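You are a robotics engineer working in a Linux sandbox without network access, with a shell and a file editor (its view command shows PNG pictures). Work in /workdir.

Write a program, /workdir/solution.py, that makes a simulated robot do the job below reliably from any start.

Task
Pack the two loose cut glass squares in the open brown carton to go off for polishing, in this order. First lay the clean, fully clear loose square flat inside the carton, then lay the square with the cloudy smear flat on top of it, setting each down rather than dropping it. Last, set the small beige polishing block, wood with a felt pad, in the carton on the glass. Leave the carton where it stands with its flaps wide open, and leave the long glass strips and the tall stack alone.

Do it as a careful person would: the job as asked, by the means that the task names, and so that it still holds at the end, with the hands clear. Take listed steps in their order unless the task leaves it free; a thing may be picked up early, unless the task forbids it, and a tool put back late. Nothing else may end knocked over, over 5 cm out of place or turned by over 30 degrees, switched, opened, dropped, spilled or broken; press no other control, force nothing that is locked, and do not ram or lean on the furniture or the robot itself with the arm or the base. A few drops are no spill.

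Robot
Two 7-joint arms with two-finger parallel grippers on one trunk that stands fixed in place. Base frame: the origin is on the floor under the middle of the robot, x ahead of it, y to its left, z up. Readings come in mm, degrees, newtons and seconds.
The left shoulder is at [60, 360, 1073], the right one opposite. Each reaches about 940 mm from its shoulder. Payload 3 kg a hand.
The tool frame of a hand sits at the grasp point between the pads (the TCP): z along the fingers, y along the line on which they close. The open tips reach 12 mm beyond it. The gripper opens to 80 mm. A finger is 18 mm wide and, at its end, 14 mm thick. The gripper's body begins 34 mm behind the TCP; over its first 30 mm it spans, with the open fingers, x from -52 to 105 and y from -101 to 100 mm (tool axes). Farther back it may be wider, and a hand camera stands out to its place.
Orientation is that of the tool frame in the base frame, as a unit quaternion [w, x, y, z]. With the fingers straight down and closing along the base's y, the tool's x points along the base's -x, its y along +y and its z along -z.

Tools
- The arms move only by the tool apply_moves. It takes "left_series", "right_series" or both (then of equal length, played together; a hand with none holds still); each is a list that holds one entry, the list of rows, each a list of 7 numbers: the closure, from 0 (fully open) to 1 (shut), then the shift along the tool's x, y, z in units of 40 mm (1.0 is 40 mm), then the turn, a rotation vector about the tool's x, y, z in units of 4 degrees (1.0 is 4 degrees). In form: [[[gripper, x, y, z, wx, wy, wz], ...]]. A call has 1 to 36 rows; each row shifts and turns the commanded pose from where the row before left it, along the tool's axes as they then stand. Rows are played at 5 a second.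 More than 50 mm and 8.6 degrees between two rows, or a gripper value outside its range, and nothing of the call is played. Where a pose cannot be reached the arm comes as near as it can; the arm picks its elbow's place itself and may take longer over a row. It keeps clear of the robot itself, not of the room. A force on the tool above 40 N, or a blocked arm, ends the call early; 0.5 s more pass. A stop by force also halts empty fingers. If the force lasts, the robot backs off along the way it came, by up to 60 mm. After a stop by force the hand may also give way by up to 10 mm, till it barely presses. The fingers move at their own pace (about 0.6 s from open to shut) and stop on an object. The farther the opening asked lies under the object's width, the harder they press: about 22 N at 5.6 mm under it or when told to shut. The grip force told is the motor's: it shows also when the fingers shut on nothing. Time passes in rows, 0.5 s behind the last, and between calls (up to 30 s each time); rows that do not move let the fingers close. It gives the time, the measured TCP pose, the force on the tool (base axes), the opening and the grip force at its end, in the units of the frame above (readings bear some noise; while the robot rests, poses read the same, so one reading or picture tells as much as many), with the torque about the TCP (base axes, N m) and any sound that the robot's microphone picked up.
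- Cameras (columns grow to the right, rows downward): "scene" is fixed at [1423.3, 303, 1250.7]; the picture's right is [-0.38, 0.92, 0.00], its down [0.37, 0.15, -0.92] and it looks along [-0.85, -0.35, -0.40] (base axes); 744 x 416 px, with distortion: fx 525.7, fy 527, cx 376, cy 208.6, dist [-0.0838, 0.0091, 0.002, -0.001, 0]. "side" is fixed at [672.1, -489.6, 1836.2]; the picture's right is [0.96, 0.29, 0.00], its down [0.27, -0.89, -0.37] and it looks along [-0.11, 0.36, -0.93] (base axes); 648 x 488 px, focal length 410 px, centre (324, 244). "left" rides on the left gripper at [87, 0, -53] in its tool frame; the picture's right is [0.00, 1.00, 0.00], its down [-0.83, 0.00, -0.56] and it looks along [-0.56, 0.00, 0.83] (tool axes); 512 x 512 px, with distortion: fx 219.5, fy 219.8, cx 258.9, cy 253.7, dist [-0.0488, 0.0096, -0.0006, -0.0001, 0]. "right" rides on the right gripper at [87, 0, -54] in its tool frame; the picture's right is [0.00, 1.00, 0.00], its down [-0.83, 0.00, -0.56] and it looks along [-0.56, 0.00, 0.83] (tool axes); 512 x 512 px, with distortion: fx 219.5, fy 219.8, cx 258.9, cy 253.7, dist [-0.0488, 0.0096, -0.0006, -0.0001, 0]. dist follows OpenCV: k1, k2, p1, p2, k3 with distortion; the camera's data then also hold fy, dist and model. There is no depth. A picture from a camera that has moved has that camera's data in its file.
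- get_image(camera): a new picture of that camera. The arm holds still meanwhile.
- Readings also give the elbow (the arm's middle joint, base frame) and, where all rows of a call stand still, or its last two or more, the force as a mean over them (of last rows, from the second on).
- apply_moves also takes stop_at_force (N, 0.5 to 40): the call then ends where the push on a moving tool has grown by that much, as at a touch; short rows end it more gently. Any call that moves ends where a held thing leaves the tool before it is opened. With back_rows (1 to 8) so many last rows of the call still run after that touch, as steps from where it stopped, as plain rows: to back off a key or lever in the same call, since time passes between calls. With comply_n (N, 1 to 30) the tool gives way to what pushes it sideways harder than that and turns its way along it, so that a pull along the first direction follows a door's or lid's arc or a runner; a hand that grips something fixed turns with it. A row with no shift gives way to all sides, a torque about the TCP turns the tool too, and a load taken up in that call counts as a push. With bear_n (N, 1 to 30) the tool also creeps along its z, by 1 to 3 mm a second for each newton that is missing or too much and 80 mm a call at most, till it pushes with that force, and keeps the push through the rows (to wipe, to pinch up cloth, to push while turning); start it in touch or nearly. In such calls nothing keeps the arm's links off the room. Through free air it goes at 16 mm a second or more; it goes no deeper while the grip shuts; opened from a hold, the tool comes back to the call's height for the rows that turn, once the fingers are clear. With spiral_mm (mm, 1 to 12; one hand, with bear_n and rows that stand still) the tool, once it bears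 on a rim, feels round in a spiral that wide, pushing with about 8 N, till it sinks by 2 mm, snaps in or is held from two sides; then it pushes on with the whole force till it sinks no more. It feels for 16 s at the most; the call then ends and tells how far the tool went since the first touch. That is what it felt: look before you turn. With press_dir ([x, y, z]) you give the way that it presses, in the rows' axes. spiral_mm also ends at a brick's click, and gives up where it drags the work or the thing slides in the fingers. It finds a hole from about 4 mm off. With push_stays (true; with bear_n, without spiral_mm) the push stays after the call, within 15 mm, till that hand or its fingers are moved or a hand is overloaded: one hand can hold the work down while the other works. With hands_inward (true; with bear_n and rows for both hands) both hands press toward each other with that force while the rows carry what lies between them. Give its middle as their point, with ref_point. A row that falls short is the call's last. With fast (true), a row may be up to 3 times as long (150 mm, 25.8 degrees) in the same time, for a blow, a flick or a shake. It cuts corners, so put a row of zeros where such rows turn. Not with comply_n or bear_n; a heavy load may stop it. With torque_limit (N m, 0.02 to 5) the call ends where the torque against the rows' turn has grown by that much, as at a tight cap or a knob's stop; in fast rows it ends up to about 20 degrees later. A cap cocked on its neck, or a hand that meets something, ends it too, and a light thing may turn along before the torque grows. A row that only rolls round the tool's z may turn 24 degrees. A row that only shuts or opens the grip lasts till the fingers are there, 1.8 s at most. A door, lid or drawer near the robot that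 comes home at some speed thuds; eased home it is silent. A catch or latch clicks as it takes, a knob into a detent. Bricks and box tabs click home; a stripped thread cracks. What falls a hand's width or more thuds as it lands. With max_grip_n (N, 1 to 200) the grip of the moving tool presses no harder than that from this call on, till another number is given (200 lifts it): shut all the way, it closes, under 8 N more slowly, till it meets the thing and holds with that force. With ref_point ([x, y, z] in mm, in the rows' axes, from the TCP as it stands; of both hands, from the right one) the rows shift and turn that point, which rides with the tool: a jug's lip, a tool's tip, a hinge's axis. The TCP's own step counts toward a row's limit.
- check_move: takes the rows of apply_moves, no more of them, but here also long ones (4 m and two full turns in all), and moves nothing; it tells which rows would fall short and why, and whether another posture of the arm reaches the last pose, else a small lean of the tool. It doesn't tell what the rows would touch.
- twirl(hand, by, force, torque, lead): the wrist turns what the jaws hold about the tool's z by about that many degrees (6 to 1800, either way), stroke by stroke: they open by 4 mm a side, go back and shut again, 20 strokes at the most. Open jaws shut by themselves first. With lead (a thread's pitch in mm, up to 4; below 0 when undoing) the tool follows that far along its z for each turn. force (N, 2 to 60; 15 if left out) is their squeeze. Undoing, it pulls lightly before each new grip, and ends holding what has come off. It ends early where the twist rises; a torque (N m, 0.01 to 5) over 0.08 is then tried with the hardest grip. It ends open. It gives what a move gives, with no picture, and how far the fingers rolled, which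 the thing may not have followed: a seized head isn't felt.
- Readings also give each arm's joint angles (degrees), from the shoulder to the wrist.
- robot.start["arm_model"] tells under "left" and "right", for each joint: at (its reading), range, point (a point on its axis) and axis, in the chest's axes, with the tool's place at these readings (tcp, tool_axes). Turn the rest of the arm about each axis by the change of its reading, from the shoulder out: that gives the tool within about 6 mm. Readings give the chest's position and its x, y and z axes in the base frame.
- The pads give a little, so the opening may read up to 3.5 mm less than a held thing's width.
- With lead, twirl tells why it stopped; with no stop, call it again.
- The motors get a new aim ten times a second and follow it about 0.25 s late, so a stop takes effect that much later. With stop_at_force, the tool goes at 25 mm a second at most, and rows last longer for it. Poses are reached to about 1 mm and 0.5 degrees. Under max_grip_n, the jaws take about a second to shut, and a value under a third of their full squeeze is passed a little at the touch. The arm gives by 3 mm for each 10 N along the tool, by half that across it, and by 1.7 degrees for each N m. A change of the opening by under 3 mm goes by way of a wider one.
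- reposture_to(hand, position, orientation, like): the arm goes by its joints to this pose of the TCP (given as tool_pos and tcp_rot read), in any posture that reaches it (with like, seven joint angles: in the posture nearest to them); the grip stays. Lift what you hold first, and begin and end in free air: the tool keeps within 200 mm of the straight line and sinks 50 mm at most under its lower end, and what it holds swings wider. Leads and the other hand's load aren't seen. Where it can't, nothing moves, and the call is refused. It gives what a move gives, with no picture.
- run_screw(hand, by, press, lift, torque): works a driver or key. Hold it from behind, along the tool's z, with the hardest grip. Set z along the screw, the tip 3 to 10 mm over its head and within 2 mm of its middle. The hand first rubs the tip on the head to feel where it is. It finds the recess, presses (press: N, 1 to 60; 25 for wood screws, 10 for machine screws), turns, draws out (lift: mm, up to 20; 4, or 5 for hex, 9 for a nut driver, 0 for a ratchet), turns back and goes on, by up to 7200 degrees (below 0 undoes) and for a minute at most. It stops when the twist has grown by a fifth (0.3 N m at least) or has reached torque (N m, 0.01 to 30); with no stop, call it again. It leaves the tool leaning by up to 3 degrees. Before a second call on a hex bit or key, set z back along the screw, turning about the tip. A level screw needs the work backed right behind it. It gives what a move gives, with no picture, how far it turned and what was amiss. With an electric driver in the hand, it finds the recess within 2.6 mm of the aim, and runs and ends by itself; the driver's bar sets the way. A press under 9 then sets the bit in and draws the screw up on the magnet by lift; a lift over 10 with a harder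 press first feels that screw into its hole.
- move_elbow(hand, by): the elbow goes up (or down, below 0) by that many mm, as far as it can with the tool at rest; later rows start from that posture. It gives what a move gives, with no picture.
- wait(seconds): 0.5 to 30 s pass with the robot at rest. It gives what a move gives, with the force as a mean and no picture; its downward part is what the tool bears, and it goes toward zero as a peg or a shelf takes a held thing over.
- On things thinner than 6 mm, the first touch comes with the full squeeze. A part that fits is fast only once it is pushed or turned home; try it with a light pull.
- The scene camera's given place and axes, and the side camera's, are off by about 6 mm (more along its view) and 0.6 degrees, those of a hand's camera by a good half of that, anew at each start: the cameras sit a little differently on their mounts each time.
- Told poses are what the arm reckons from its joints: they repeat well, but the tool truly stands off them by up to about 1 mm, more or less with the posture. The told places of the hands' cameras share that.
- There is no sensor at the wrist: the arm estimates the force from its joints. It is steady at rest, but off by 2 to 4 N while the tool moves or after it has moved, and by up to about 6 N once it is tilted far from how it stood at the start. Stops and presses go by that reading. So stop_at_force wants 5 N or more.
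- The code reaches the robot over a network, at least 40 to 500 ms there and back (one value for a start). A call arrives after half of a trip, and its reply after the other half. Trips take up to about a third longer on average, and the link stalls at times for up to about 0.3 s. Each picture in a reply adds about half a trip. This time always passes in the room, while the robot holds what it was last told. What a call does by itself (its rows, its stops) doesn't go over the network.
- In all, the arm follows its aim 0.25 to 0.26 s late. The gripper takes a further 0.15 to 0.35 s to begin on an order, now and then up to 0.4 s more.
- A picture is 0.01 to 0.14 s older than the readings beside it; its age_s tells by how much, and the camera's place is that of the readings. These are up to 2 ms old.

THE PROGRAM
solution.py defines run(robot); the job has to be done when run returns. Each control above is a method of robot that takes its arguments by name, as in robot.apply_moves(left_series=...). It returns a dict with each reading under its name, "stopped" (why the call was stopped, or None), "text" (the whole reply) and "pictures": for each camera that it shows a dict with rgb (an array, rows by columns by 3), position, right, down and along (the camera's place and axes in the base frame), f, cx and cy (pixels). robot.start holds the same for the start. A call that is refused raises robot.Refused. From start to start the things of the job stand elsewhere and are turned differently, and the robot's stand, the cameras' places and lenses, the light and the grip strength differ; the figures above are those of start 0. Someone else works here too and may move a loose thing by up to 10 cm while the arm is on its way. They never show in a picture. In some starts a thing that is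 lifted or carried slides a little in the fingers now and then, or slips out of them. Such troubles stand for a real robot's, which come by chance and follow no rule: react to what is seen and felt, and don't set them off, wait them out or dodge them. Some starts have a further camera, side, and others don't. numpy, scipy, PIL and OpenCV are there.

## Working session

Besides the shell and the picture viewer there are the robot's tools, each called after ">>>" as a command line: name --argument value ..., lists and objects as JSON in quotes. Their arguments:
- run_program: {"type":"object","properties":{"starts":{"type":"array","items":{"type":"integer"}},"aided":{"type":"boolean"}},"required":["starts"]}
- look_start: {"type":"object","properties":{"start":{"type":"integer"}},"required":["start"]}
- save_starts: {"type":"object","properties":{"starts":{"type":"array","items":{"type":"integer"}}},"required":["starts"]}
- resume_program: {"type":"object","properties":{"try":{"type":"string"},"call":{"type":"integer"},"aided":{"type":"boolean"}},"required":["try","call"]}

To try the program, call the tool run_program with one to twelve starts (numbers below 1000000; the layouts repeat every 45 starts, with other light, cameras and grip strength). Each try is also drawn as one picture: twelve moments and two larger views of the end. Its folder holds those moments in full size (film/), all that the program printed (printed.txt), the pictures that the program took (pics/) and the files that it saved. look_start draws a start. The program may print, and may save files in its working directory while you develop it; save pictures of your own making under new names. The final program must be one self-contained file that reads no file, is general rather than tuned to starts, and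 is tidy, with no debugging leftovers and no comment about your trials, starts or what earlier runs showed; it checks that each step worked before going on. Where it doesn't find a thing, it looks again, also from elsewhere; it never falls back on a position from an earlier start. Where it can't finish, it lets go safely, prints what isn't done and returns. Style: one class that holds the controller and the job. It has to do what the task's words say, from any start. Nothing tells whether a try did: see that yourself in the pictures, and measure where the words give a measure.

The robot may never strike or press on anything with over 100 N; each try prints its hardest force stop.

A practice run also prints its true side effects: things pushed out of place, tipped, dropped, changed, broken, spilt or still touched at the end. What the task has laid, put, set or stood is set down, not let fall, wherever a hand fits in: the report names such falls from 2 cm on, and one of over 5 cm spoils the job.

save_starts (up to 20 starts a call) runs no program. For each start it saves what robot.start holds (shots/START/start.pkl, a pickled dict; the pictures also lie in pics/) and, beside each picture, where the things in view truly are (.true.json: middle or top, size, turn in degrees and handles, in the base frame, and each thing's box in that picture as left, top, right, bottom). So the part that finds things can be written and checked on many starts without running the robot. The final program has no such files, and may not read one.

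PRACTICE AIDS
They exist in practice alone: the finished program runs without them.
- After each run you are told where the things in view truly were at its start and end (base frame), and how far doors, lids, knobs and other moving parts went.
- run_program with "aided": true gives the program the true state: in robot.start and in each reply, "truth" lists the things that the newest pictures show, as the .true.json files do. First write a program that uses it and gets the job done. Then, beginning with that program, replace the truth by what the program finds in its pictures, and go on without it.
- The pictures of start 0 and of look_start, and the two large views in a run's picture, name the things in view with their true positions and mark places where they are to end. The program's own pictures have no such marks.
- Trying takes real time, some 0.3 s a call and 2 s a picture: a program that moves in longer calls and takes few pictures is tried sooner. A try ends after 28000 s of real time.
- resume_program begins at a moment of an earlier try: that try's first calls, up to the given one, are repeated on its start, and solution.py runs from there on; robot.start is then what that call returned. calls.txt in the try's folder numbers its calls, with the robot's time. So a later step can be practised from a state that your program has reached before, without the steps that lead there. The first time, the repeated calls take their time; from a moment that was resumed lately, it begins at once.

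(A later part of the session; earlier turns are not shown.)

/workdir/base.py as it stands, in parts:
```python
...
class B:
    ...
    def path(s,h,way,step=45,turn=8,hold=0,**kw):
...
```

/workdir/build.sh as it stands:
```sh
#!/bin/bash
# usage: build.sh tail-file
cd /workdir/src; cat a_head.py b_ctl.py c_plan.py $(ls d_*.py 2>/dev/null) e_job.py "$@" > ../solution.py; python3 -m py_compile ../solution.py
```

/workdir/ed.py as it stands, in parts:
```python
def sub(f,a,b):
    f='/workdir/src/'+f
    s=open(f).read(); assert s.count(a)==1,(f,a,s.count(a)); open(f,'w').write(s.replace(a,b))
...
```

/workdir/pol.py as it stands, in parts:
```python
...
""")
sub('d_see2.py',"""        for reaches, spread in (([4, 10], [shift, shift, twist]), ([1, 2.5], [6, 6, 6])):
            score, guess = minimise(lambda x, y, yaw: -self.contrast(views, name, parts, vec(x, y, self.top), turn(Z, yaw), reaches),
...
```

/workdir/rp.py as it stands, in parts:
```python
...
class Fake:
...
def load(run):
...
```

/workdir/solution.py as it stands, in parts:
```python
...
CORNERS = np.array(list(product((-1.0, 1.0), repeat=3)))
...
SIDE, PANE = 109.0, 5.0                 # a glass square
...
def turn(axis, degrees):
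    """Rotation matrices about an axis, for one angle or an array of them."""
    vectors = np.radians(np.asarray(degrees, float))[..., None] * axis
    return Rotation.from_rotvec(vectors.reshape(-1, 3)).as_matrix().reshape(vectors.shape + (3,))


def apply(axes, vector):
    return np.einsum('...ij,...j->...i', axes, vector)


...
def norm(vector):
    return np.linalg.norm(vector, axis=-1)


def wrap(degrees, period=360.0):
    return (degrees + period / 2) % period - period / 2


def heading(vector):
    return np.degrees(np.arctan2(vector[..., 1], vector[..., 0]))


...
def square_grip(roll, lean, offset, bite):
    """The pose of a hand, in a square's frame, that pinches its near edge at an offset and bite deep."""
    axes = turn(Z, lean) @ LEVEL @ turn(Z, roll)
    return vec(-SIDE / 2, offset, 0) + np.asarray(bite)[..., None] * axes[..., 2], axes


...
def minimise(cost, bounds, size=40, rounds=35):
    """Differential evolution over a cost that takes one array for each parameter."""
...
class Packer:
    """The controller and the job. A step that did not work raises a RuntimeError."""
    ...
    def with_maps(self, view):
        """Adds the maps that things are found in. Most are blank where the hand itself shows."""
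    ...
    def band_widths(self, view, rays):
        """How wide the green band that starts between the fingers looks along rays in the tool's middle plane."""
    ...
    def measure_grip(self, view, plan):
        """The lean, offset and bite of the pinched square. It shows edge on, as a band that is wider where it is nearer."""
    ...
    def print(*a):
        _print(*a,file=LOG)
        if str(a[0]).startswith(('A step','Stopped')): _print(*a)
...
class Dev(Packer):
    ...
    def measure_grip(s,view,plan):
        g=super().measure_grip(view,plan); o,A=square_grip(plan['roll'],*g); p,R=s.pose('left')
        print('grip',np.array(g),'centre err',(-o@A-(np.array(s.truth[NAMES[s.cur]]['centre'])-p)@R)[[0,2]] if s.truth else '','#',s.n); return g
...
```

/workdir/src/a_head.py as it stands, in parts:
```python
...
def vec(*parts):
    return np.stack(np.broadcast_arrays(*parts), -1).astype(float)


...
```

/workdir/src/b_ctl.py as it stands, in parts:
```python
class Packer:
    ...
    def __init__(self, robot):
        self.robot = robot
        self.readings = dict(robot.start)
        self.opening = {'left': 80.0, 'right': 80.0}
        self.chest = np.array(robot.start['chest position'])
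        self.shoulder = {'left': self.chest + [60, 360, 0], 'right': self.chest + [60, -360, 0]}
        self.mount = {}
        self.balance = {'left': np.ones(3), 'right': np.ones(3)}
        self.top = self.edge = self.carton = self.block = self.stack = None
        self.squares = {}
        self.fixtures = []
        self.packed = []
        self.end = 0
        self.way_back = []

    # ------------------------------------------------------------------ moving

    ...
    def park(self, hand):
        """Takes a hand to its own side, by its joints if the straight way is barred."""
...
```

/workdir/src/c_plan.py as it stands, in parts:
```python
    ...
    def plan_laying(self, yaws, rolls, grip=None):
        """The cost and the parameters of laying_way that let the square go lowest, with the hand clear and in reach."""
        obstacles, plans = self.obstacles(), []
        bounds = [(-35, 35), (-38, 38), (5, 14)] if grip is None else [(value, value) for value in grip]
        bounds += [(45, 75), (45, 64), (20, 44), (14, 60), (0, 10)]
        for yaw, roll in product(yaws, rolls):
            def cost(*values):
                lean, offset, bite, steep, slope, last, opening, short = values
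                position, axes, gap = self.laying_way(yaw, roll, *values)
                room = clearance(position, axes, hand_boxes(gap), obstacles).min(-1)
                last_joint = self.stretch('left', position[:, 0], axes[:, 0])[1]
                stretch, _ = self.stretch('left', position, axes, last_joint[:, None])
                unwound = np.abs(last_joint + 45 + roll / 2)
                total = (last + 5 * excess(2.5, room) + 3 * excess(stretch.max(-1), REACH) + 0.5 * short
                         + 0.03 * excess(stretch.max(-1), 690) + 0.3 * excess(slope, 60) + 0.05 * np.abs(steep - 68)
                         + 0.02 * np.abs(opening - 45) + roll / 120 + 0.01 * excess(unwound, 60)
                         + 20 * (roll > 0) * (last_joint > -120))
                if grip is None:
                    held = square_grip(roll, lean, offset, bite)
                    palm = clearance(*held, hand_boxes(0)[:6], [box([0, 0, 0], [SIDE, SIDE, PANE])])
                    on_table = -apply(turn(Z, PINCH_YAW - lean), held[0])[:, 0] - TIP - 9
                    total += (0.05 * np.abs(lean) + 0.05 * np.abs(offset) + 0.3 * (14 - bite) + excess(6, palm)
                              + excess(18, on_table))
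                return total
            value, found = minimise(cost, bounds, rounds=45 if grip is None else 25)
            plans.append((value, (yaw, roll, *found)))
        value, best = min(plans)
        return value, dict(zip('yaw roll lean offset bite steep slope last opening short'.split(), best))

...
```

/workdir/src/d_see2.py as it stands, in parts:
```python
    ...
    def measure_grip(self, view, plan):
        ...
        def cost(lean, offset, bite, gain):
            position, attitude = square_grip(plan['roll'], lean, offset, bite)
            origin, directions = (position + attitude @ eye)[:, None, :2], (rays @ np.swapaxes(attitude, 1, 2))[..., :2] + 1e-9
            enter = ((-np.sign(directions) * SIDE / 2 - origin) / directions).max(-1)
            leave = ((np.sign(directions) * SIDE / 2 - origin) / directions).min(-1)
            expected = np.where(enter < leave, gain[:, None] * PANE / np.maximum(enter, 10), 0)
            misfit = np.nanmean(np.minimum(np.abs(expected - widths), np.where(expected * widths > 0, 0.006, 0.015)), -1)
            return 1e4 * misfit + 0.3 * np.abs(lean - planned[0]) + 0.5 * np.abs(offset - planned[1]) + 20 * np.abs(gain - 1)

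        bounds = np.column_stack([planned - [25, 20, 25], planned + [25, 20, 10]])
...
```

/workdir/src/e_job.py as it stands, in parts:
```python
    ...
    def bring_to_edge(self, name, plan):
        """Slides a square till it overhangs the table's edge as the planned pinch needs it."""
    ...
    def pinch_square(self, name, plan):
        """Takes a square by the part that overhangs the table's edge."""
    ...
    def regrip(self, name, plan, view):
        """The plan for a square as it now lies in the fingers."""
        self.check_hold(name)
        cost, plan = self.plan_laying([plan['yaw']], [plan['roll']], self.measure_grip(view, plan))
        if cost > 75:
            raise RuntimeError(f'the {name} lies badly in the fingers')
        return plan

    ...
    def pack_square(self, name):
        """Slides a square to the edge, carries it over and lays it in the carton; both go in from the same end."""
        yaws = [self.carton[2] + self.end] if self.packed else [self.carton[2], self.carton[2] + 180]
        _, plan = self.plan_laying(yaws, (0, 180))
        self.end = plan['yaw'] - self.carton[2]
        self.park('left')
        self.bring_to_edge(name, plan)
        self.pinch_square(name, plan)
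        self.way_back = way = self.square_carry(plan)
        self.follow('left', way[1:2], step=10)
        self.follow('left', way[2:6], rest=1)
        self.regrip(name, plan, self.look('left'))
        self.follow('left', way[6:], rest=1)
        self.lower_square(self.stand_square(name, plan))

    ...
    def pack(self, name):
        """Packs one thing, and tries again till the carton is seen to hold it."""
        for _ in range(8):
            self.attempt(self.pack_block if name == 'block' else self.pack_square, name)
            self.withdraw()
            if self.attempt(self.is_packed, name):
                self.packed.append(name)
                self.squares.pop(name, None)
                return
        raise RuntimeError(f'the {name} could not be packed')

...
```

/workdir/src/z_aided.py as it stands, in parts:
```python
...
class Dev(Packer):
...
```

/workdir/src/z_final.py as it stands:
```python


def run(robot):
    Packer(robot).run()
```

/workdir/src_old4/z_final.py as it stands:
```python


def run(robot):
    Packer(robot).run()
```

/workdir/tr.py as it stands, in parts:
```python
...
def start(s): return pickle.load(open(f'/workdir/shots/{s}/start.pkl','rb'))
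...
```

View /workdir/v/a.png

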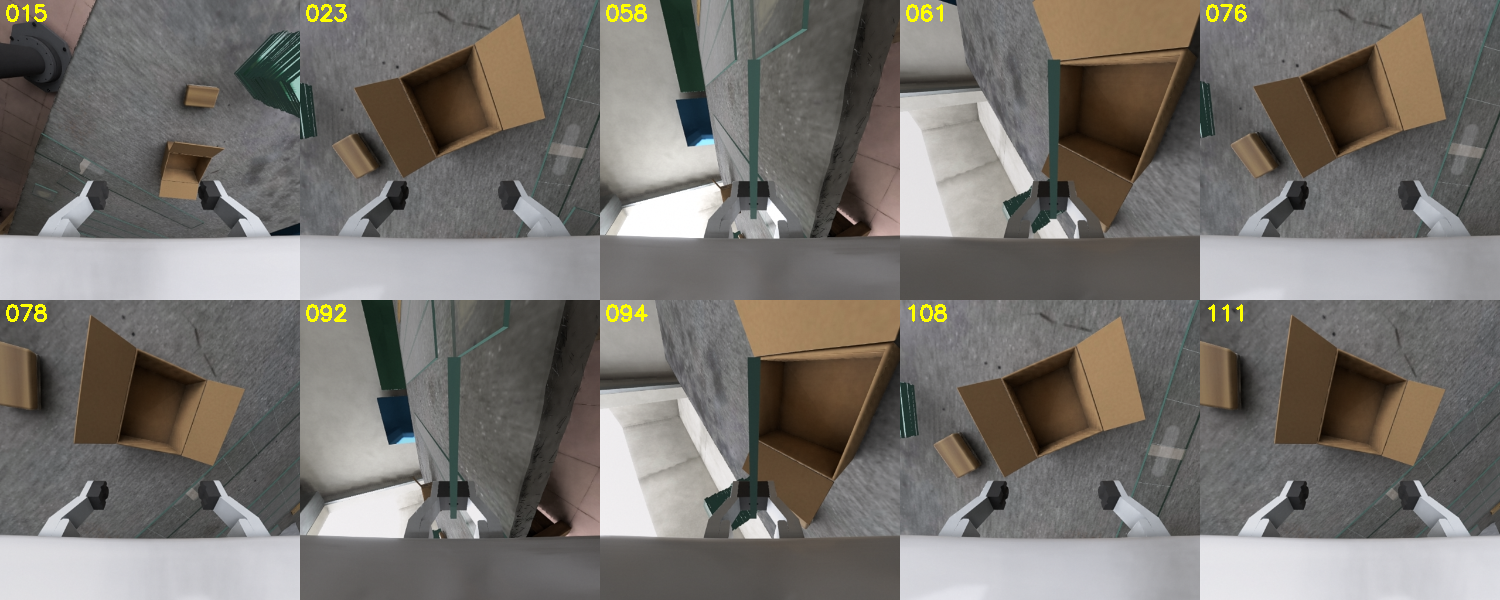

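```bash
cd /workdir && grep -E "^(grip|plan|A step|survey)|out of reach" runs/039_start83/log.txt | cut -c1-150 | head -48; echo; grep -E "^(grip|plan|A step|survey)|out of reach" runs/039_start84/log.txt | cut -c1-150 | head -12
```

```text
survey top 798.9 edge 499 carton [-1.2 -1.3 -0.3] block [ 0.6 -0.5  0.7] [array([ 0.5, -0.1, -0.3]), array([ 0.5, -0.1, -0. ])] 5
plan 41.6 [ 31.6 180.   -4.6  36.7   5.9  52.2  58.1  28.4  14.2  10. ]
grip [-4.6 35.9  6. ] centre err [-0.1  1. ] # 15
plan 37.6 [ 31.6 180.   -4.6  35.9   6.   52.2  58.   28.5  14.1  10. ]
grip [-5.5 35.1 14.8] centre err [-2.2 -7.1] # 16
plan 85.4 [ 31.6 180.   -5.5  35.1  14.8  50.3  60.   20.   14.4  10. ]
A step failed: the clear square lies badly in the fingers.
plan 41.5 [ 31.7 180.   -3.   37.7   5.5  51.7  57.4  28.7  14.    8.9]
grip [-3.  43.   9.3] centre err [ 5.2 -2. ] # 20
plan 53.1 [ 31.7 180.   -3.   43.    9.3  51.7  59.2  25.5  15.3   9.1]
grip [-3.9 36.3 13.7] centre err [-2.7 -6.7] # 21
plan 77.7 [ 31.7 180.   -3.9  36.3  13.7  50.3  59.5  21.6  14.   10. ]
A step failed: the clear square lies badly in the fingers.
plan 41.4 [ 31.7 180.   -3.7  38.    5.1  51.9  57.7  28.6  14.7   8.7]
grip [-4.1 43.2  9.1] centre err [ 3.7 -2.6] # 25
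plan 56.2 [ 31.7 180.   -4.1  43.2   9.1  51.7  58.9  25.2  20.9   9. ]
grip [-4.9 37.2 14.4] centre err [-2.8 -6.8] # 26
plan 82.6 [ 31.7 180.   -4.9  37.2  14.4  50.3  59.   20.7  15.5  10. ]
A step failed: the clear square lies badly in the fingers.
    park left hand out of reach, approached as far as the arm can: row 15 (row 15: joint 5, 6 at its end (1 is at the shoulder); short by 15.0 mm and 
plan 41.7 [ 31.6 180.   -4.6  36.3   5.6  52.1  57.9  28.5  14.1   9.9]
grip [-4.8 42.5  9.8] centre err [ 6.2 -2.9] # 30
plan 55.7 [ 31.6 180.   -4.8  42.5   9.8  52.2  58.9  26.   19.1   9.7]
grip [-5.7 34.9 14.6] centre err [-2.6 -7.5] # 31
plan 85.7 [ 31.6 180.   -5.7  34.9  14.6  50.1  59.4  20.   14.   10. ]
A step failed: the clear square lies badly in the fingers.
plan 41.7 [ 31.6 180.   -1.1  37.9   5.   51.   56.2  29.1  17.7   8.5]
grip [-1.2 36.8  5.5] centre err [-0.6  0.3] # 35
plan 37.6 [ 31.6 180.   -1.2  36.8   5.5  50.9  56.4  29.2  15.7   9.4]
grip [-2.  36.3 12.1] centre err [-1.9 -5.3] # 36
plan 69.1 [ 31.6 180.   -2.   36.3  12.1  50.2  57.4  24.2  14.   10. ]
grip [-1.  36.3  5.4] centre err [-0.9  1.3] # 37
plan 36.2 [ 32.3 180.   -4.4  38.    5.3  52.1  59.2  26.4  15.6   2.8]
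grip [-4.  36.7  5.5] centre err [-1.3  1.1] # 42
plan 31.7 [ 32.3 180.   -4.   36.7   5.5  51.8  59.5  26.4  14.2   3.4]
grip [-5.  36.5 14.1] centre err [-2.6 -7.2] # 43
plan 53.2 [ 32.3 180.   -5.   36.5  14.1  52.2  61.3  22.9  14.   10. ]
grip [-3.4 36.3  5.8] centre err [-0.1  0.3] # 44

survey top 799.0 edge 500 carton [ 0.6 -0.8  0.3] block [ 0.8 -0.1  0.4] [array([ 0.3, -0.9, -0.2]), array([ 0.4, -0.5, -0.2])] 5
plan 40.9 [ 72.  180.  -25.7  23.6  13.9  70.7  63.7  34.8  45.9   0.1]
grip [-25.8  22.7  14.6] centre err [-0.8 -0.3] # 17
plan 40.3 [ 72.  180.  -25.8  22.7  14.6  72.9  64.   34.7  44.9   0. ]
grip [-16.1  20.9  13.5] centre err [7.3 0.2] # 18
plan 119.9 [ 72.  180.  -16.1  20.9  13.5  75.   64.   28.9  45.8   0. ]
A step failed: the clear square lies badly in the fingers.
plan 40.6 [ 72.1 180.  -25.5  23.7  13.8  72.   64.   34.4  46.4   0. ]
grip [-25.7  22.7  14.4] centre err [-0.9  0.6] # 22
plan 39.0 [ 72.1 180.  -25.7  22.7  14.4  74.   64.   34.6  44.2   0. ]
grip [-23.9  22.6  15.7] centre err [ 0.8 -0.6] # 23
plan 53.2 [ 72.1 180.  -23.9  22.6  15.7  75.   64.   33.4  45.7   0. ]
```

```bash
cd /workdir && ./build.sh z_final.py && cat > gm.py <<'EOF'
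"""Held-square views of aided runs, with their true grips."""
import glob,pickle,sys,numpy as np,cv2,importlib
from rp import Fake
import solution as S
np.set_printoptions(precision=1,suppress=True,linewidth=200)
ST=pickle.load(open('shots/0/start.pkl','rb'))
NAMES={'clear square':'single glass square','smeared square':'smeared glass square'}
FILES=sorted(f for p in ('026','027','030','037','039') for k in ('pack','stand') for f in glob.glob(f'runs/{p}_*/*_{k}_square.pkl'))
def get(f,M=S):
    d=pickle.load(open(f,'rb')); P=M.Packer(Fake(ST))
    for k,x in d['state'].items(): setattr(P,k,x)
    v=P.with_maps(dict(d,rgb=cv2.imdecode(d['png'],1))); plan=d['plan']
    g=d['truth'][NAMES[P.cur]]; p,R=d['pose']; c=(np.array(g['centre'])-p)@R
    def yaw(l):
        A=R@S.square_grip(plan['roll'],l,0,0)[1].T
        return min(abs(S.wrap(S.heading(A[:,0])-g['yaw'],90)),abs(S.wrap(S.heading(A[:,1])-g['yaw'],90)))
    lean=min(plan['lean']+np.arange(-20,20,0.25),key=lambda l:yaw(l)+0.01*abs(l-plan['lean']))
    H=S.square_grip(plan['roll'],lean,0,0)[1]; q=-H@c; bite=(q[0]+S.SIDE/2)/H[0,2]
    return P,v,plan,np.array([lean,q[1]-bite*H[1,2],bite])
def corner_error(roll,a,b):
    out=[]
    for g in (a,b):
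        o,A=S.square_grip(roll,*g); out.append((S.CORNERS[::2]*[S.SIDE/2,S.SIDE/2,0]-o)@A)
    return S.norm(out[0]-out[1]).max()
if __name__=='__main__':
    E=[]
    for f in FILES:
        P,v,plan,true=get(f); p=dict(plan,lean=true[0],offset=true[1],bite=true[2])
        g=P.measure_grip(v,p); E.append(corner_error(plan['roll'],g,true))
    E=np.array(E); print(len(E),np.percentile(E,[50,75,90,95,99,100]))
    ims=[]
    for i in np.argsort(-E)[:12]:
        P,v,plan,true=get(FILES[i]); g=P.measure_grip(v,dict(plan,lean=true[0],offset=true[1],bite=true[2])); print(FILES[i][5:-11],'%.1f'%E[i],true,g-true)
        ims.append(cv2.putText(v['rgb'][40:420,190:330,::-1].copy(),'%.0f'%E[i],(5,20),0,0.7,(0,255,255),2))
    cv2.imwrite('v/a.png',np.hstack(ims))
EOF
python3 gm.py
```

```text
226 [ 1.6  2.7  5.2  6.3 10.1 20.3]
039_start84/18_stand 20.3 [-26.  24.  15.] [10.  -3.1 -1.6]
027_start63/28_stand 12.1 [-8.6  9.4 15.9] [ 6.8 -6.3 -4. ]
039_start83/31_stand 10.3 [-3.8 35.7  6.3] [-1.9 -0.8  8.4]
039_start83/21_stand 9.6 [-2.  37.1  5.9] [-1.8 -0.9  7.8]
030_start70/19_stand 9.4 [-3.5  4.  14.6] [ 3.1 -0.3 -4.6]
039_start83/16_stand 8.7 [-4.4 36.2  7.2] [-1.  -1.1  7.6]
026_start57/24_stand 8.6 [-5.1  4.4 14.2] [ 4.6 -3.2 -2.3]
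039_start83/43_stand 8.6 [-4.2 38.4  6.6] [-0.7 -1.9  7.5]
039_start83/26_stand 8.1 [-3.9 39.   7.1] [-0.9 -1.8  6.8]
039_start83/30_pack 7.8 [-4.1 35.5  5.8] [-0.6  7.   3.9]
037_start38/14_pack 7.1 [-2.6 37.8  6.1] [0.4 5.4 3.1]
030_start76/17_stand 6.4 [-4.1  3.7 14.3] [ 4.2 -3.8 -0.9]
```

View /workdir/v/a.png

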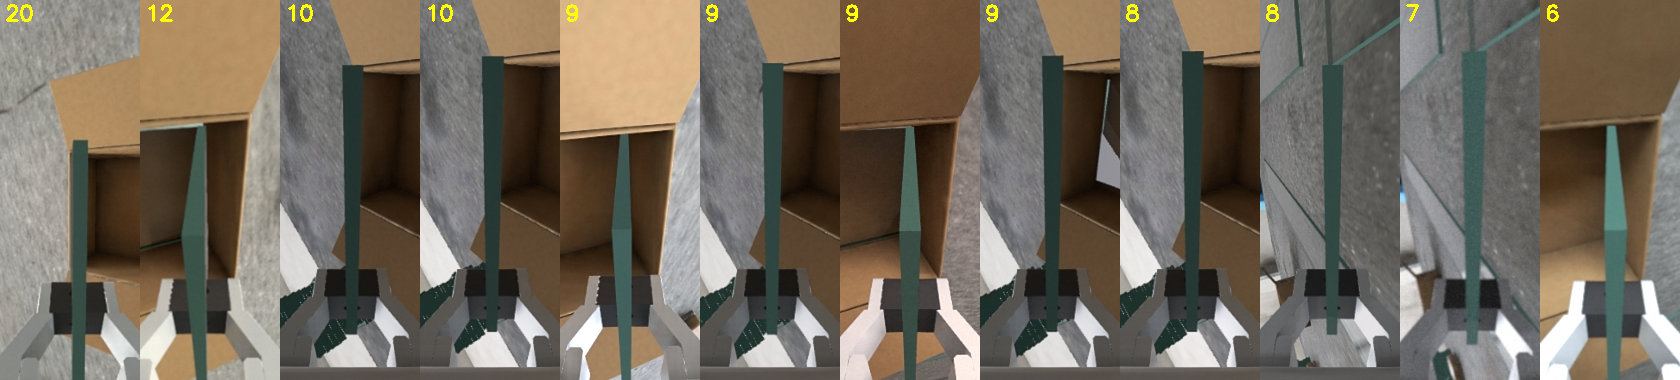

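```bash
cd /workdir && cat > gm2.py <<'EOF'
from gm import *
from solution import *
import os
def prep(f):
    P,v,plan,true=get(f)
    eye=P.mount['left'][0]*[1,0,1]
    rays=apply(turn(Y,np.arange(-np.degrees(np.arctan2(eye[0]-22,-34-eye[2])),14,0.25)),Z)
    return eye,rays,P.band_widths(v,rays),plan['roll'],true
if os.path.exists('/tmp/gm.pkl'): D=pickle.load(open('/tmp/gm.pkl','rb'))
else: D=[prep(f) for f in FILES]; pickle.dump(D,open('/tmp/gm.pkl','wb'))
def fit(d,planned,w):
    eye,rays,widths,roll,_=d
    def cost(lean,offset,bite,gain):
        position,attitude=square_grip(roll,lean,offset,bite)
        origin,directions=(position+attitude@eye)[:,None,:2],(rays@np.swapaxes(attitude,1,2))[...,:2]+1e-9
        enter=((-np.sign(directions)*SIDE/2-origin)/directions).max(-1); leave=((np.sign(directions)*SIDE/2-origin)/directions).min(-1)
        expected=np.where(enter<leave,gain[:,None]*PANE/np.maximum(enter,10),0)
        misfit=np.nanmean(np.minimum(np.abs(expected-widths),np.where(expected*widths>0,0.006,0.015)),-1)
        return 1e4*misfit+w[0]*np.abs(lean-planned[0])+w[1]*np.abs(offset-planned[1])+w[2]*np.abs(bite-planned[2])+w[3]*np.abs(gain-1)
    bounds=np.column_stack([planned-[25,20,25],planned+[25,20,10]])
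    return minimise(cost,[*bounds,(0.88,1.12)],30,45)[1][:3]
if __name__=='__main__':
  for w in eval(sys.argv[1]):
    out=[]
    for slide in (0,1):
        rng=np.random.default_rng(1); E=[]; E0=[]
        for d in D[::1+slide]:
            prior=d[4]+rng.normal(0,[0.6,1,1])+slide*rng.uniform([-10,-5,0],[10,5,8])
            E.append(corner_error(d[3],fit(d,prior,w),d[4])); E0.append(corner_error(d[3],prior,d[4]))
        out.append((np.percentile(E,[50,90,98,100]),np.median(E0).round(1)))
    print(w,'still',*out[0],' slid',*out[1],flush=True)
EOF
python3 -c "import gm2"; (OMP_NUM_THREADS=1 python3 gm2.py "[(0.3,0.5,0,20),(0.3,0.5,0.5,20),(0.6,0.6,0.6,20),(0.6,0.8,0.8,10)]" > /tmp/g0.txt 2>&1 & OMP_NUM_THREADS=1 python3 gm2.py "[(0.9,0.8,0.8,20),(1,1.2,1.2,20),(1.5,1.5,1.5,20),(0.6,1,1,40)]" > /tmp/g1.txt 2>&1; wait); cat /tmp/g0.txt /tmp/g1.txt
```

```text
(0.3, 0.5, 0, 20) still [ 1.7  5.3  8.9 20.3] 1.8  slid [ 1.9  5.7  7.8 10.3] 14.8
(0.3, 0.5, 0.5, 20) still [ 1.6  4.2  6.4 21. ] 1.8  slid [ 2.3  6.4  8.  10.7] 14.8
(0.6, 0.6, 0.6, 20) still [ 1.6  3.9  6.1 18.1] 1.8  slid [ 2.6  7.   8.7 10.7] 14.8
(0.6, 0.8, 0.8, 10) still [ 1.6  3.7  5.8 19. ] 1.8  slid [ 3.1  6.7  8.5 10.7] 14.8
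(0.9, 0.8, 0.8, 20) still [ 1.5  3.5  5.6 15.6] 1.8  slid [ 2.8  6.6  9.3 10.7] 14.8
(1, 1.2, 1.2, 20) still [ 1.5  3.4  5.6 15.2] 1.8  slid [ 3.3  7.5 10.3 11. ] 14.8
(1.5, 1.5, 1.5, 20) still [1.5 3.  4.9 7.9] 1.8  slid [ 4.   8.8 11.8 28.1] 14.8
(0.6, 1, 1, 40) still [ 1.5  4.   5.6 15.7] 1.8  slid [ 2.9  6.8  9.6 10.7] 14.8
```

```bash
cd /workdir && python3 - <<'EOF'
from ed import sub
sub('d_see2.py',"""            return 1e4 * misfit + 0.3 * np.abs(lean - planned[0]) + 0.5 * np.abs(offset - planned[1]) + 20 * np.abs(gain - 1)
""","""            return 1e4 * misfit + 0.7 * np.abs(vec(lean, offset, bite) - planned).sum(-1) + 20 * np.abs(gain - 1)
""")
sub('b_ctl.py',"""        self.end = 0
""","""        self.end = 0
        self.laying_cost = 0
        self.rolls_tried = []
""")
sub('c_plan.py',"""            plans.append((value, (yaw, roll, *found)))
        value, best = min(plans)
""","""            plans.append((value + 4 * self.rolls_tried.count(roll), value, (yaw, roll, *found)))
        _, value, best = min(plans)
""")
sub('e_job.py',"        if cost > 75:\n","        if cost > self.laying_cost + 45:\n")
sub('e_job.py',"""        _, plan = self.plan_laying(yaws, (0, 180))
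        self.end = plan['yaw'] - self.carton[2]
        self.park('left')
        self.bring_to_edge(name, plan)
        self.pinch_square(name, plan)
""","""        self.laying_cost, plan = self.plan_laying(yaws, (0, 180))
        self.end = plan['yaw'] - self.carton[2]
        self.park('left')
        self.bring_to_edge(name, plan)
        self.rolls_tried.append(plan['roll'])
        self.pinch_square(name, plan)
""")
sub('e_job.py',"""        \"\"\"Packs one thing, and tries again till the carton is seen to hold it.\"\"\"
""","""        \"\"\"Packs one thing, and tries again till the carton is seen to hold it.\"\"\"
        self.rolls_tried = []
""")
EOF
./build.sh z_final.py && python3 gm.py | cut -c1-90 | head -8 && ./build.sh z_aided.py
```

```text
226 [ 1.2  2.   3.5  4.3  6.6 17.1]
039_start84/18_stand 17.1 [-26.  24.  15.] [ 8.2 -2.6  0. ]
027_start63/28_stand 11.0 [-8.6  9.4 15.9] [ 6.8 -8.7 -1.1]
026_start57/24_stand 6.7 [-5.1  4.4 14.2] [ 4.5 -5.  -0. ]
030_start76/17_stand 6.2 [-4.1  3.7 14.3] [ 4.2 -3.9 -0.7]
027_start63/17_stand 5.9 [ 1.8 -0.8 14.4] [-2.6 -0.2 -0.5]
037_start38/14_pack 5.8 [-2.6 37.8  6.1] [0.2 5.4 0.4]
027_start69/17_stand 5.6 [ 1.6 -1.5 16.1] [-2.6  0.1 -0. ]
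```

>>> run_program --starts '[83,120,128,129]' --aided true

```text
start 83: the program ran to its end; ended at 262 s after 119 calls; force stops 0; side effects: none; picture: runs/040_start83/film.png
truly, at the start (base frame, mm): single glass square middle [691.0, -90.0, 802.0], turned -12.0 degrees; small carton top [973.0, 361.0, 804.0], turned 32.0 degrees; smeared glass square middle [600.0, -270.0, 802.0], turned 2.0 degrees; felt polishing block middle [837.0, 557.0, 815.0], turned 36.0 degrees; first square of the left glass strip middle [806.0, -288.0, 802.0], turned -90.0 degrees; second square of the single glass strip middle [661.0, 51.0, 802.0], turned -91.0 degrees; first square of the single glass strip middle [553.0, 53.0, 802.0], turned -91.0 degrees; third square of the single glass strip middle [770.0, 49.0, 802.0], turned -91.0 degrees; first square of the middle glass strip middle [806.0, -398.0, 802.0], turned -90.0 degrees; second square of the left glass strip middle [915.0, -288.0, 802.0], turned -90.0 degrees; fourth square of the single glass strip middle [879.0, 48.0, 802.0], turned -91.0 degrees
truly, at the end (base frame, mm): single glass square middle [986.0, 370.0, 806.0], turned 31.0 degrees; small carton top [974.0, 362.0, 804.0], turned 31.0 degrees; smeared glass square middle [986.0, 369.0, 811.0], turned 31.0 degrees; felt polishing block middle [964.0, 355.0, 829.0], turned -23.0 degrees; first square of the single glass strip middle [553.0, 53.0, 802.0], turned -91.0 degrees; second square of the single glass strip middle [661.0, 51.0, 802.0], turned -91.0 degrees; first square of the right glass strip middle [807.0, -508.0, 802.0], turned -90.0 degrees; third square of the single glass strip middle [770.0, 49.0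, 802.0], turned -91.0 degrees; first square of the middle glass strip middle [806.0, -398.0, 802.0], turned -90.0 degrees
truly, parts that move: carton front flap turns from 0 (shut) to 150 (open) degrees: 150 at the start, 150 to 150 on the way, 150 at the end; carton back flap turns from 0 (shut) to 150 (open) degrees: 150 at the start, 150 to 150 on the way, 150 at the end

start 120: the program ran to its end; ended at 355 s after 152 calls; force stops 0; side effects: none; picture: runs/040_start120/film.png
truly, at the start (base frame, mm): single glass square middle [625.0, -215.0, 802.0], turned 132.0 degrees; small carton top [949.0, 108.0, 804.0], turned 32.0 degrees; smeared glass square middle [610.0, -465.0, 802.0], turned 62.0 degrees; felt polishing block middle [865.0, 409.0, 815.0], turned -40.0 degrees; first square of the single glass strip middle [552.0, -47.0, 802.0], turned -91.0 degrees; second square of the single glass strip middle [661.0, -49.0, 802.0], turned -91.0 degrees; first square of the left glass strip middle [806.0, -388.0, 802.0], turned -90.0 degrees; third square of the single glass strip middle [770.0, -51.0, 802.0], turned -91.0 degrees
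truly, at the end (base frame, mm): single glass square middle [963.0, 116.0, 806.0], turned 120.0 degrees; small carton top [950.0, 109.0, 804.0], turned 31.0 degrees; smeared glass square middle [961.0, 117.0, 811.0], turned 120.0 degrees; felt polishing block middle [945.0, 110.0, 829.0], turned 147.0 degrees; first square of the single glass strip middle [552.0, -47.0, 802.0], turned -91.0 degrees; second square of the single glass strip middle [661.0, -49.0, 802.0], turned -91.0 degrees; first square of the middle glass strip middle [806.0, -498.0, 802.0], turned -90.0 degrees; first square of the right glass strip middle [807.0, -608.0, 802.0], turned -90.0 degrees; first square of the left glass strip middle [806.0, -388.0, 802.0], turned -90.0 degrees
truly, parts that move: carton back flap turns from 0 (shut) to 150 (open) degrees: 150 at the start, 150 to 150 on the way, 150 at the end; carton front flap turns from 0 (shut) to 150 (open) degrees: 150 at the start, 150 to 150 on the way, 150 at the end

start 128: the program ran to its end; ended at 334 s after 128 calls; force stops 0; side effects: none; picture: runs/040_start128/film.png
truly, at the start (base frame, mm): single glass square middle [691.0, -90.0, 802.0], turned -12.0 degrees; small carton top [973.0, 361.0, 804.0], turned 32.0 degrees; smeared glass square middle [600.0, -270.0, 802.0], turned 2.0 degrees; felt polishing block middle [837.0, 557.0, 815.0], turned 36.0 degrees; first square of the single glass strip middle [553.0, 53.0, 802.0], turned -91.0 degrees; second square of the single glass strip middle [661.0, 51.0, 802.0], turned -91.0 degrees; third square of the single glass strip middle [770.0, 49.0, 802.0], turned -91.0 degrees; first square of the left glass strip middle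 [806.0, -288.0, 802.0], turned -90.0 degrees; carton back flap middle [922.0, 443.0, 886.0], turned to 150.0 degrees (shut 0.0, open 150.0)
truly, at the end (base frame, mm): single glass square middle [987.0, 370.0, 806.0], turned 29.0 degrees; small carton top [974.0, 363.0, 804.0], turned 31.0 degrees; smeared glass square middle [986.0, 368.0, 811.0], turned 30.0 degrees; felt polishing block middle [960.0, 360.0, 829.0], turned 157.0 degrees; first square of the single glass strip middle [553.0, 53.0, 802.0], turned -91.0 degrees; second square of the single glass strip middle [661.0, 51.0, 802.0], turned -91.0 degrees; first square of the right glass strip middle [807.0, -508.0, 802.0], turned -90.0 degrees; third square of the single glass strip middle [770.0, 49.0, 802.0], turned -91.0 degrees; first square of the middle glass strip middle [806.0, -398.0, 802.0], turned -90.0 degrees
truly, parts that move: carton back flap turns from 0 (shut) to 150 (open) degrees: 150 at the start, 150 to 150 on the way, 150 at the end; carton front flap turns from 0 (shut) to 150 (open) degrees: 150 at the start, 150 to 150 on the way, 150 at the end

start 129: the program ran to its end; ended at 304 s after 135 calls; force stops 0; side effects: none; picture: runs/040_start129/film.png
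truly, at the start (base frame, mm): single glass square middle [633.0, -218.0, 802.0], turned 137.0 degrees; small carton top [925.0, 114.0, 804.0], turned 72.0 degrees; smeared glass square middle [619.0, -515.0, 802.0], turned 95.0 degrees; felt polishing block middle [614.0, 380.0, 815.0], turned 63.0 degrees; carton back flap middle [833.0, 144.0, 886.0], turned to 150.0 degrees (shut 0.0, open 150.0); second square of the single glass strip middle [661.0, -49.0, 802.0], turned -91.0 degrees; first square of the single glass strip middle [552.0, -47.0, 802.0], turned -91.0 degrees; third square of the single glass strip middle [770.0, -51.0, 802.0], turned -91.0 degrees; small carton middle [925.0, 114.0, 835.0], turned 72.0 degrees; fourth square of the single glass strip middle [879.0, -52.0, 802.0], turned -91.0 degrees
truly, at the end (base frame, mm): single glass square middle [932.0, 129.0, 806.0], turned 162.0 degrees; small carton top [925.0, 115.0, 804.0], turned 72.0 degrees; smeared glass square middle [930.0, 128.0, 811.0], turned 162.0 degrees; felt polishing block middle [913.0, 114.0, 829.0], turned 161.0 degrees; first square of the single glass strip middle [552.0, -47.0, 802.0], turned -91.0 degrees; carton back flap middle [833.0, 145.0, 886.0], turned to 150.0 degrees (shut 0.0, open 150.0); second square of the single glass strip middle [661.0, -49.0, 802.0], turned -91.0 degrees; first square of the middle glass strip middle [806.0, -498.0, 802.0], turned -90.0 degrees; first square of the right glass strip middle [807.0, -608.0, 802.0], turned -90.0 degrees; first square of the left glass strip middle [806.0, -388.0, 802.0], turned -90.0 degrees
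truly, parts that move: carton back flap turns from 0 (shut) to 150 (open) degrees: 150 at the start, 150 to 150 on the way, 150 at the end; carton front flap turns from 0 (shut) to 150 (open) degrees: 150 at the start, 150 to 150 on the way, 150 at the end
```

```bash
cd /workdir && for r in runs/040_*; do echo $r $(grep -E "^plan" $r/log.txt | awk '{printf "%s ",$2}') "| tilt at release:" $(grep -E "^lower" $r/log.txt | sed 's/.*tilt \([0-9]*\).*/\1/' | tr '\n' ' '); grep -E "out of reach|STOP|sound|heard" $r/log.txt | cut -c1-190; done
cat src/z_aided.py > src/z_alt.py && cat >> src/z_alt.py <<'EOF'
def pack_square(s,n):
    s.cur=n
    if not s.rolls_tried:
        yaws=[s.carton[2]+s.end] if s.packed else [s.carton[2],s.carton[2]+180]
        s.rolls_tried=[Packer.plan_laying(s,yaws,(0,180))[1]['roll']]*3; print('avoid',s.rolls_tried)
    return Packer.pack_square(s,n)
Dev.pack_square=pack_square
EOF
./build.sh z_alt.py
```

```text
runs/040_start120 53.0 49.6 48.1 41.0 36.2 36.1 | tilt at release: 48 32 0 45 28 0
runs/040_start128 41.6 43.7 41.5 37.9 34.2 34.0 | tilt at release: 46 0 0 40 29 0
runs/040_start129 40.8 38.3 38.1 36.6 34.0 34.2 | tilt at release: 57 34 0 54 29 0
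runs/040_start83 41.6 37.0 37.0 37.5 33.3 33.1 | tilt at release: 47 29 0 36 28 0
```

>>> run_program --starts '[83,84,114,116,117]' --aided true

```text
start 83: the program ran to its end; ended at 252 s after 111 calls; force stops 0; side effects: none; picture: runs/041_start83/film.png
truly, at the start (base frame, mm): single glass square middle [691.0, -90.0, 802.0], turned -12.0 degrees; small carton top [973.0, 361.0, 804.0], turned 32.0 degrees; smeared glass square middle [600.0, -270.0, 802.0], turned 2.0 degrees; felt polishing block middle [837.0, 557.0, 815.0], turned 36.0 degrees; first square of the left glass strip middle [806.0, -288.0, 802.0], turned -90.0 degrees; second square of the single glass strip middle [661.0, 51.0, 802.0], turned -91.0 degrees; first square of the single glass strip middle [553.0, 53.0, 802.0], turned -91.0 degrees; third square of the single glass strip middle [770.0, 49.0, 802.0], turned -91.0 degrees; first square of the middle glass strip middle [806.0, -398.0, 802.0], turned -90.0 degrees; second square of the left glass strip middle [915.0, -288.0, 802.0], turned -90.0 degrees; fourth square of the single glass strip middle [879.0, 48.0, 802.0], turned -91.0 degrees
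truly, at the end (base frame, mm): single glass square middle [985.0, 369.0, 806.0], turned 31.0 degrees; small carton top [973.0, 361.0, 804.0], turned 32.0 degrees; smeared glass square middle [984.0, 369.0, 811.0], turned 30.0 degrees; felt polishing block middle [966.0, 353.0, 829.0], turned -23.0 degrees; first square of the single glass strip middle [553.0, 53.0, 802.0], turned -91.0 degrees; second square of the single glass strip middle [661.0, 51.0, 802.0], turned -91.0 degrees; first square of the right glass strip middle [807.0, -508.0, 802.0], turned -90.0 degrees; third square of the single glass strip middle [770.0, 49.0, 802.0], turned -91.0 degrees; first square of the middle glass strip middle [806.0, -398.0, 802.0], turned -90.0 degrees
truly, parts that move: carton front flap turns from 0 (shut) to 150 (open) degrees: 150 at the start, 150 to 150 on the way, 150 at the end; carton back flap turns from 0 (shut) to 150 (open) degrees: 150 at the start, 150 to 150 on the way, 150 at the end

start 84: the program ran to its end; ended at 1010 s after 362 calls; force stops 0; side effects: none; picture: runs/041_start84/film.png
truly, at the start (base frame, mm): single glass square middle [633.0, -218.0, 802.0], turned 137.0 degrees; small carton top [925.0, 114.0, 804.0], turned 72.0 degrees; smeared glass square middle [619.0, -515.0, 802.0], turned 95.0 degrees; felt polishing block middle [614.0, 380.0, 815.0], turned 63.0 degrees; second square of the single glass strip middle [661.0, -49.0, 802.0], turned -91.0 degrees; first square of the single glass strip middle [552.0, -47.0, 802.0], turned -91.0 degrees; first square of the left glass strip middle [806.0, -388.0, 802.0], turned -90.0 degrees; carton back flap middle [833.0, 143.0, 886.0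], turned to 150.0 degrees (shut 0.0, open 150.0); third square of the single glass strip middle [770.0, -51.0, 802.0], turned -91.0 degrees
truly, at the end (base frame, mm): single glass square middle [918.0, 107.0, 806.0], turned 73.0 degrees; small carton top [925.0, 113.0, 804.0], turned 72.0 degrees; smeared glass square middle [918.0, 100.0, 811.0], turned -18.0 degrees; felt polishing block middle [910.0, 101.0, 829.0], turned 162.0 degrees; first square of the single glass strip middle [552.0, -47.0, 802.0], turned -91.0 degrees; carton back flap middle [833.0, 143.0, 886.0], turned to 150.0 degrees (shut 0.0, open 150.0); second square of the single glass strip middle [661.0, -49.0, 802.0], turned -91.0 degrees; first square of the middle glass strip middle [806.0, -498.0, 802.0], turned -90.0 degrees; first square of the right glass strip middle [807.0, -608.0, 802.0], turned -90.0 degrees; first square of the left glass strip middle [806.0, -388.0, 802.0], turned -90.0 degrees
truly, parts that move: carton back flap turns from 0 (shut) to 150 (open) degrees: 150 at the start, 150 to 150 on the way, 150 at the end; carton front flap turns from 0 (shut) to 150 (open) degrees: 150 at the start, 150 to 150 on the way, 150 at the end
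A step failed: the clear square lies badly in the fingers.
A step failed: the clear square lies badly in the fingers.
A step failed: the left hand fell short of [910. 120. 970.].
A step failed: the smeared square lies badly in the fingers.
A step failed: the smeared square lies badly in the fingers.
A step failed: the smeared square lies badly in the fingers.
A step failed: the smeared square lies badly in the fingers.
A step failed: the smeared square lies badly in the fingers.
A step failed: the smeared square lies badly in the fingers.
A step failed: the smeared square lies badly in the fingers.

start 114: the program ran to its end; ended at 270 s after 114 calls; force stops 0; side effects: none; picture: runs/041_start114/film.png
truly, at the start (base frame, mm): single glass square middle [626.0, -222.0, 802.0], turned 178.0 degrees; small carton top [786.0, 133.0, 804.0], turned 20.0 degrees; smeared glass square middle [621.0, -564.0, 802.0], turned 0.0 degrees; felt polishing block middle [891.0, 331.0, 815.0], turned 19.0 degrees; carton back flap middle [753.0, 223.0, 886.0], turned to 150.0 degrees (shut 0.0, open 150.0); small carton middle [786.0, 133.0, 835.0], turned 20.0 degrees; first square of the single glass strip middle [552.0, -47.0, 802.0], turned -91.0 degrees; carton front flap middle [819.0, 42.0, 886.0], turned to 150.0 degrees (shut 0.0, open 150.0); second square of the single glass strip middle [661.0, -49.0, 802.0], turned -91.0 degrees; first square of the left glass strip middle [806.0, -388.0, 802.0], turned -90.0 degrees; third square of the single glass strip middle [770.0, -51.0, 802.0], turned -91.0 degrees; first square of the middle glass strip middle [806.0, -498.0, 802.0], turned -90.0 degrees
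truly, at the end (base frame, mm): single glass square middle [802.0, 138.0, 806.0], turned -160.0 degrees; small carton top [788.0, 133.0, 804.0], turned 20.0 degrees; smeared glass square middle [803.0, 139.0, 811.0], turned 20.0 degrees; felt polishing block middle [784.0, 125.0, 829.0], turned 111.0 degrees; carton back flap middle [754.0, 224.0, 886.0], turned to 150.0 degrees (shut 0.0, open 150.0); first square of the single glass strip middle [552.0, -47.0, 802.0], turned -91.0 degrees; small carton middle [788.0, 133.0, 835.0], turned 20.0 degrees; carton front flap middle [821.0, 43.0, 886.0], turned to 150.0 degrees (shut 0.0, open 150.0); second square of the single glass strip middle [661.0, -49.0, 802.0], turned -91.0 degrees; first square of the middle glass strip middle [806.0, -498.0, 802.0], turned -90.0 degrees; first square of the right glass strip middle [807.0, -608.0, 802.0], turned -90.0 degrees; first square of the left glass strip middle [806.0, -388.0, 802.0], turned -90.0 degrees
truly, parts that move: carton back flap turns from 0 (shut) to 150 (open) degrees: 150 at the start, 150 to 150 on the way, 150 at the end; carton front flap turns from 0 (shut) to 150 (open) degrees: 150 at the start, 150 to 150 on the way, 150 at the end

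start 116: the program ran to its end; ended at 348 s after 145 calls; force stops 0; side effects: none; picture: runs/041_start116/film.png
truly, at the start (base frame, mm): single glass square middle [787.0, -167.0, 802.0], turned 117.0 degrees; small carton top [946.0, 251.0, 804.0], turned -109.0 degrees; smeared glass square middle [587.0, -360.0, 802.0], turned 92.0 degrees; felt polishing block middle [788.0, 291.0, 815.0], turned 128.0 degrees; carton front flap middle [855.0, 283.0, 886.0], turned to 150.0 degrees (shut 0.0, open 150.0); first square of the left glass strip middle [806.0, -338.0, 802.0], turned -90.0 degrees; second square of the single glass strip middle [661.0, 1.0, 802.0], turned -91.0 degrees; first square of the single glass strip middle [552.0, 3.0, 802.0], turned -91.0 degrees; third square of the single glass strip middle [770.0, -1.0, 802.0], turned -91.0 degrees
truly, at the end (base frame, mm): single glass square middle [942.0, 236.0, 806.0], turned 70.0 degrees; small carton top [946.0, 249.0, 804.0], turned -110.0 degrees; smeared glass square middle [939.0, 236.0, 811.0], turned 70.0 degrees; felt polishing block middle [935.0, 240.0, 829.0], turned -13.0 degrees; first square of the single glass strip middle [552.0, 3.0, 802.0], turned -91.0 degrees; second square of the single glass strip middle [661.0, 1.0, 802.0], turned -91.0 degrees; carton front flap middle [855.0, 282.0, 886.0], turned to 150.0 degrees (shut 0.0, open 150.0); first square of the right glass strip middle [807.0, -558.0, 802.0], turned -90.0 degrees; first square of the middle glass strip middle [806.0, -448.0, 802.0], turned -90.0 degrees; third square of the single glass strip middle [770.0, -1.0, 802.0], turned -91.0 degrees
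truly, parts that move: carton front flap turns from 0 (shut) to 150 (open) degrees: 150 at the start, 150 to 150 on the way, 150 at the end; carton back flap turns from 0 (shut) to 150 (open) degrees: 150 at the start, 150 to 150 on the way, 150 at the end

start 117: the program ran to its end; ended at 273 s after 112 calls; force stops 0; side effects: none; picture: runs/041_start117/film.png
truly, at the start (base frame, mm): single glass square middle [613.0, -234.0, 802.0], turned 98.0 degrees; small carton top [792.0, 318.0, 804.0], turned 140.0 degrees; smeared glass square middle [675.0, -539.0, 802.0], turned -75.0 degrees; felt polishing block middle [711.0, 516.0, 815.0], turned -152.0 degrees; carton back flap middle [730.0, 244.0, 886.0], turned to 150.0 degrees (shut 0.0, open 150.0); first square of the single glass strip middle [552.0, 3.0, 802.0], turned -91.0 degrees; second square of the single glass strip middle [661.0, 1.0, 802.0], turned -91.0 degrees; first square of the left glass strip middle [806.0, -338.0, 802.0], turned -90.0 degrees; small carton middle [792.0, 318.0, 835.0], turned 140.0 degrees; third square of the single glass strip middle [770.0, -1.0, 802.0], turned -91.0 degrees; carton front flap middle [854.0, 392.0, 886.0], turned to 150.0 degrees (shut 0.0, open 150.0); first square of the middle glass strip middle [806.0, -448.0, 802.0], turned -90.0 degrees; second square of the left glass strip middle [915.0, -338.0, 802.0], turned -90.0 degrees; fourth square of the single glass strip middle [879.0, -2.0, 802.0], turned -91.0 degrees
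truly, at the end (base frame, mm): single glass square middle [779.0, 329.0, 806.0], turned -130.0 degrees; small carton top [791.0, 319.0, 804.0], turned 140.0 degrees; smeared glass square middle [779.0, 328.0, 811.0], turned 50.0 degrees; felt polishing block middle [785.0, 320.0, 829.0], turned -130.0 degrees; carton back flap middle [729.0, 245.0, 886.0], turned to 150.0 degrees (shut 0.0, open 150.0); first square of the single glass strip middle [552.0, 3.0, 802.0], turned -91.0 degrees; second square of the single glass strip middle [661.0, 1.0, 802.0], turned -91.0 degrees; small carton middle [791.0, 319.0, 835.0], turned 140.0 degrees; first square of the right glass strip middle [807.0, -558.0, 802.0], turned -90.0 degrees; first square of the middle glass strip middle [806.0, -448.0, 802.0], turned -90.0 degrees; carton front flap middle [853.0, 392.0, 886.0], turned to 150.0 degrees (shut 0.0, open 150.0); third square of the single glass strip middle [770.0, -1.0, 802.0], turned -91.0 degrees
truly, parts that move: carton back flap turns from 0 (shut) to 150 (open) degrees: 150 at the start, 150 to 150 on the way, 150 at the end; carton front flap turns from 0 (shut) to 150 (open) degrees: 150 at the start, 150 to 150 on the way, 150 at the end
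```

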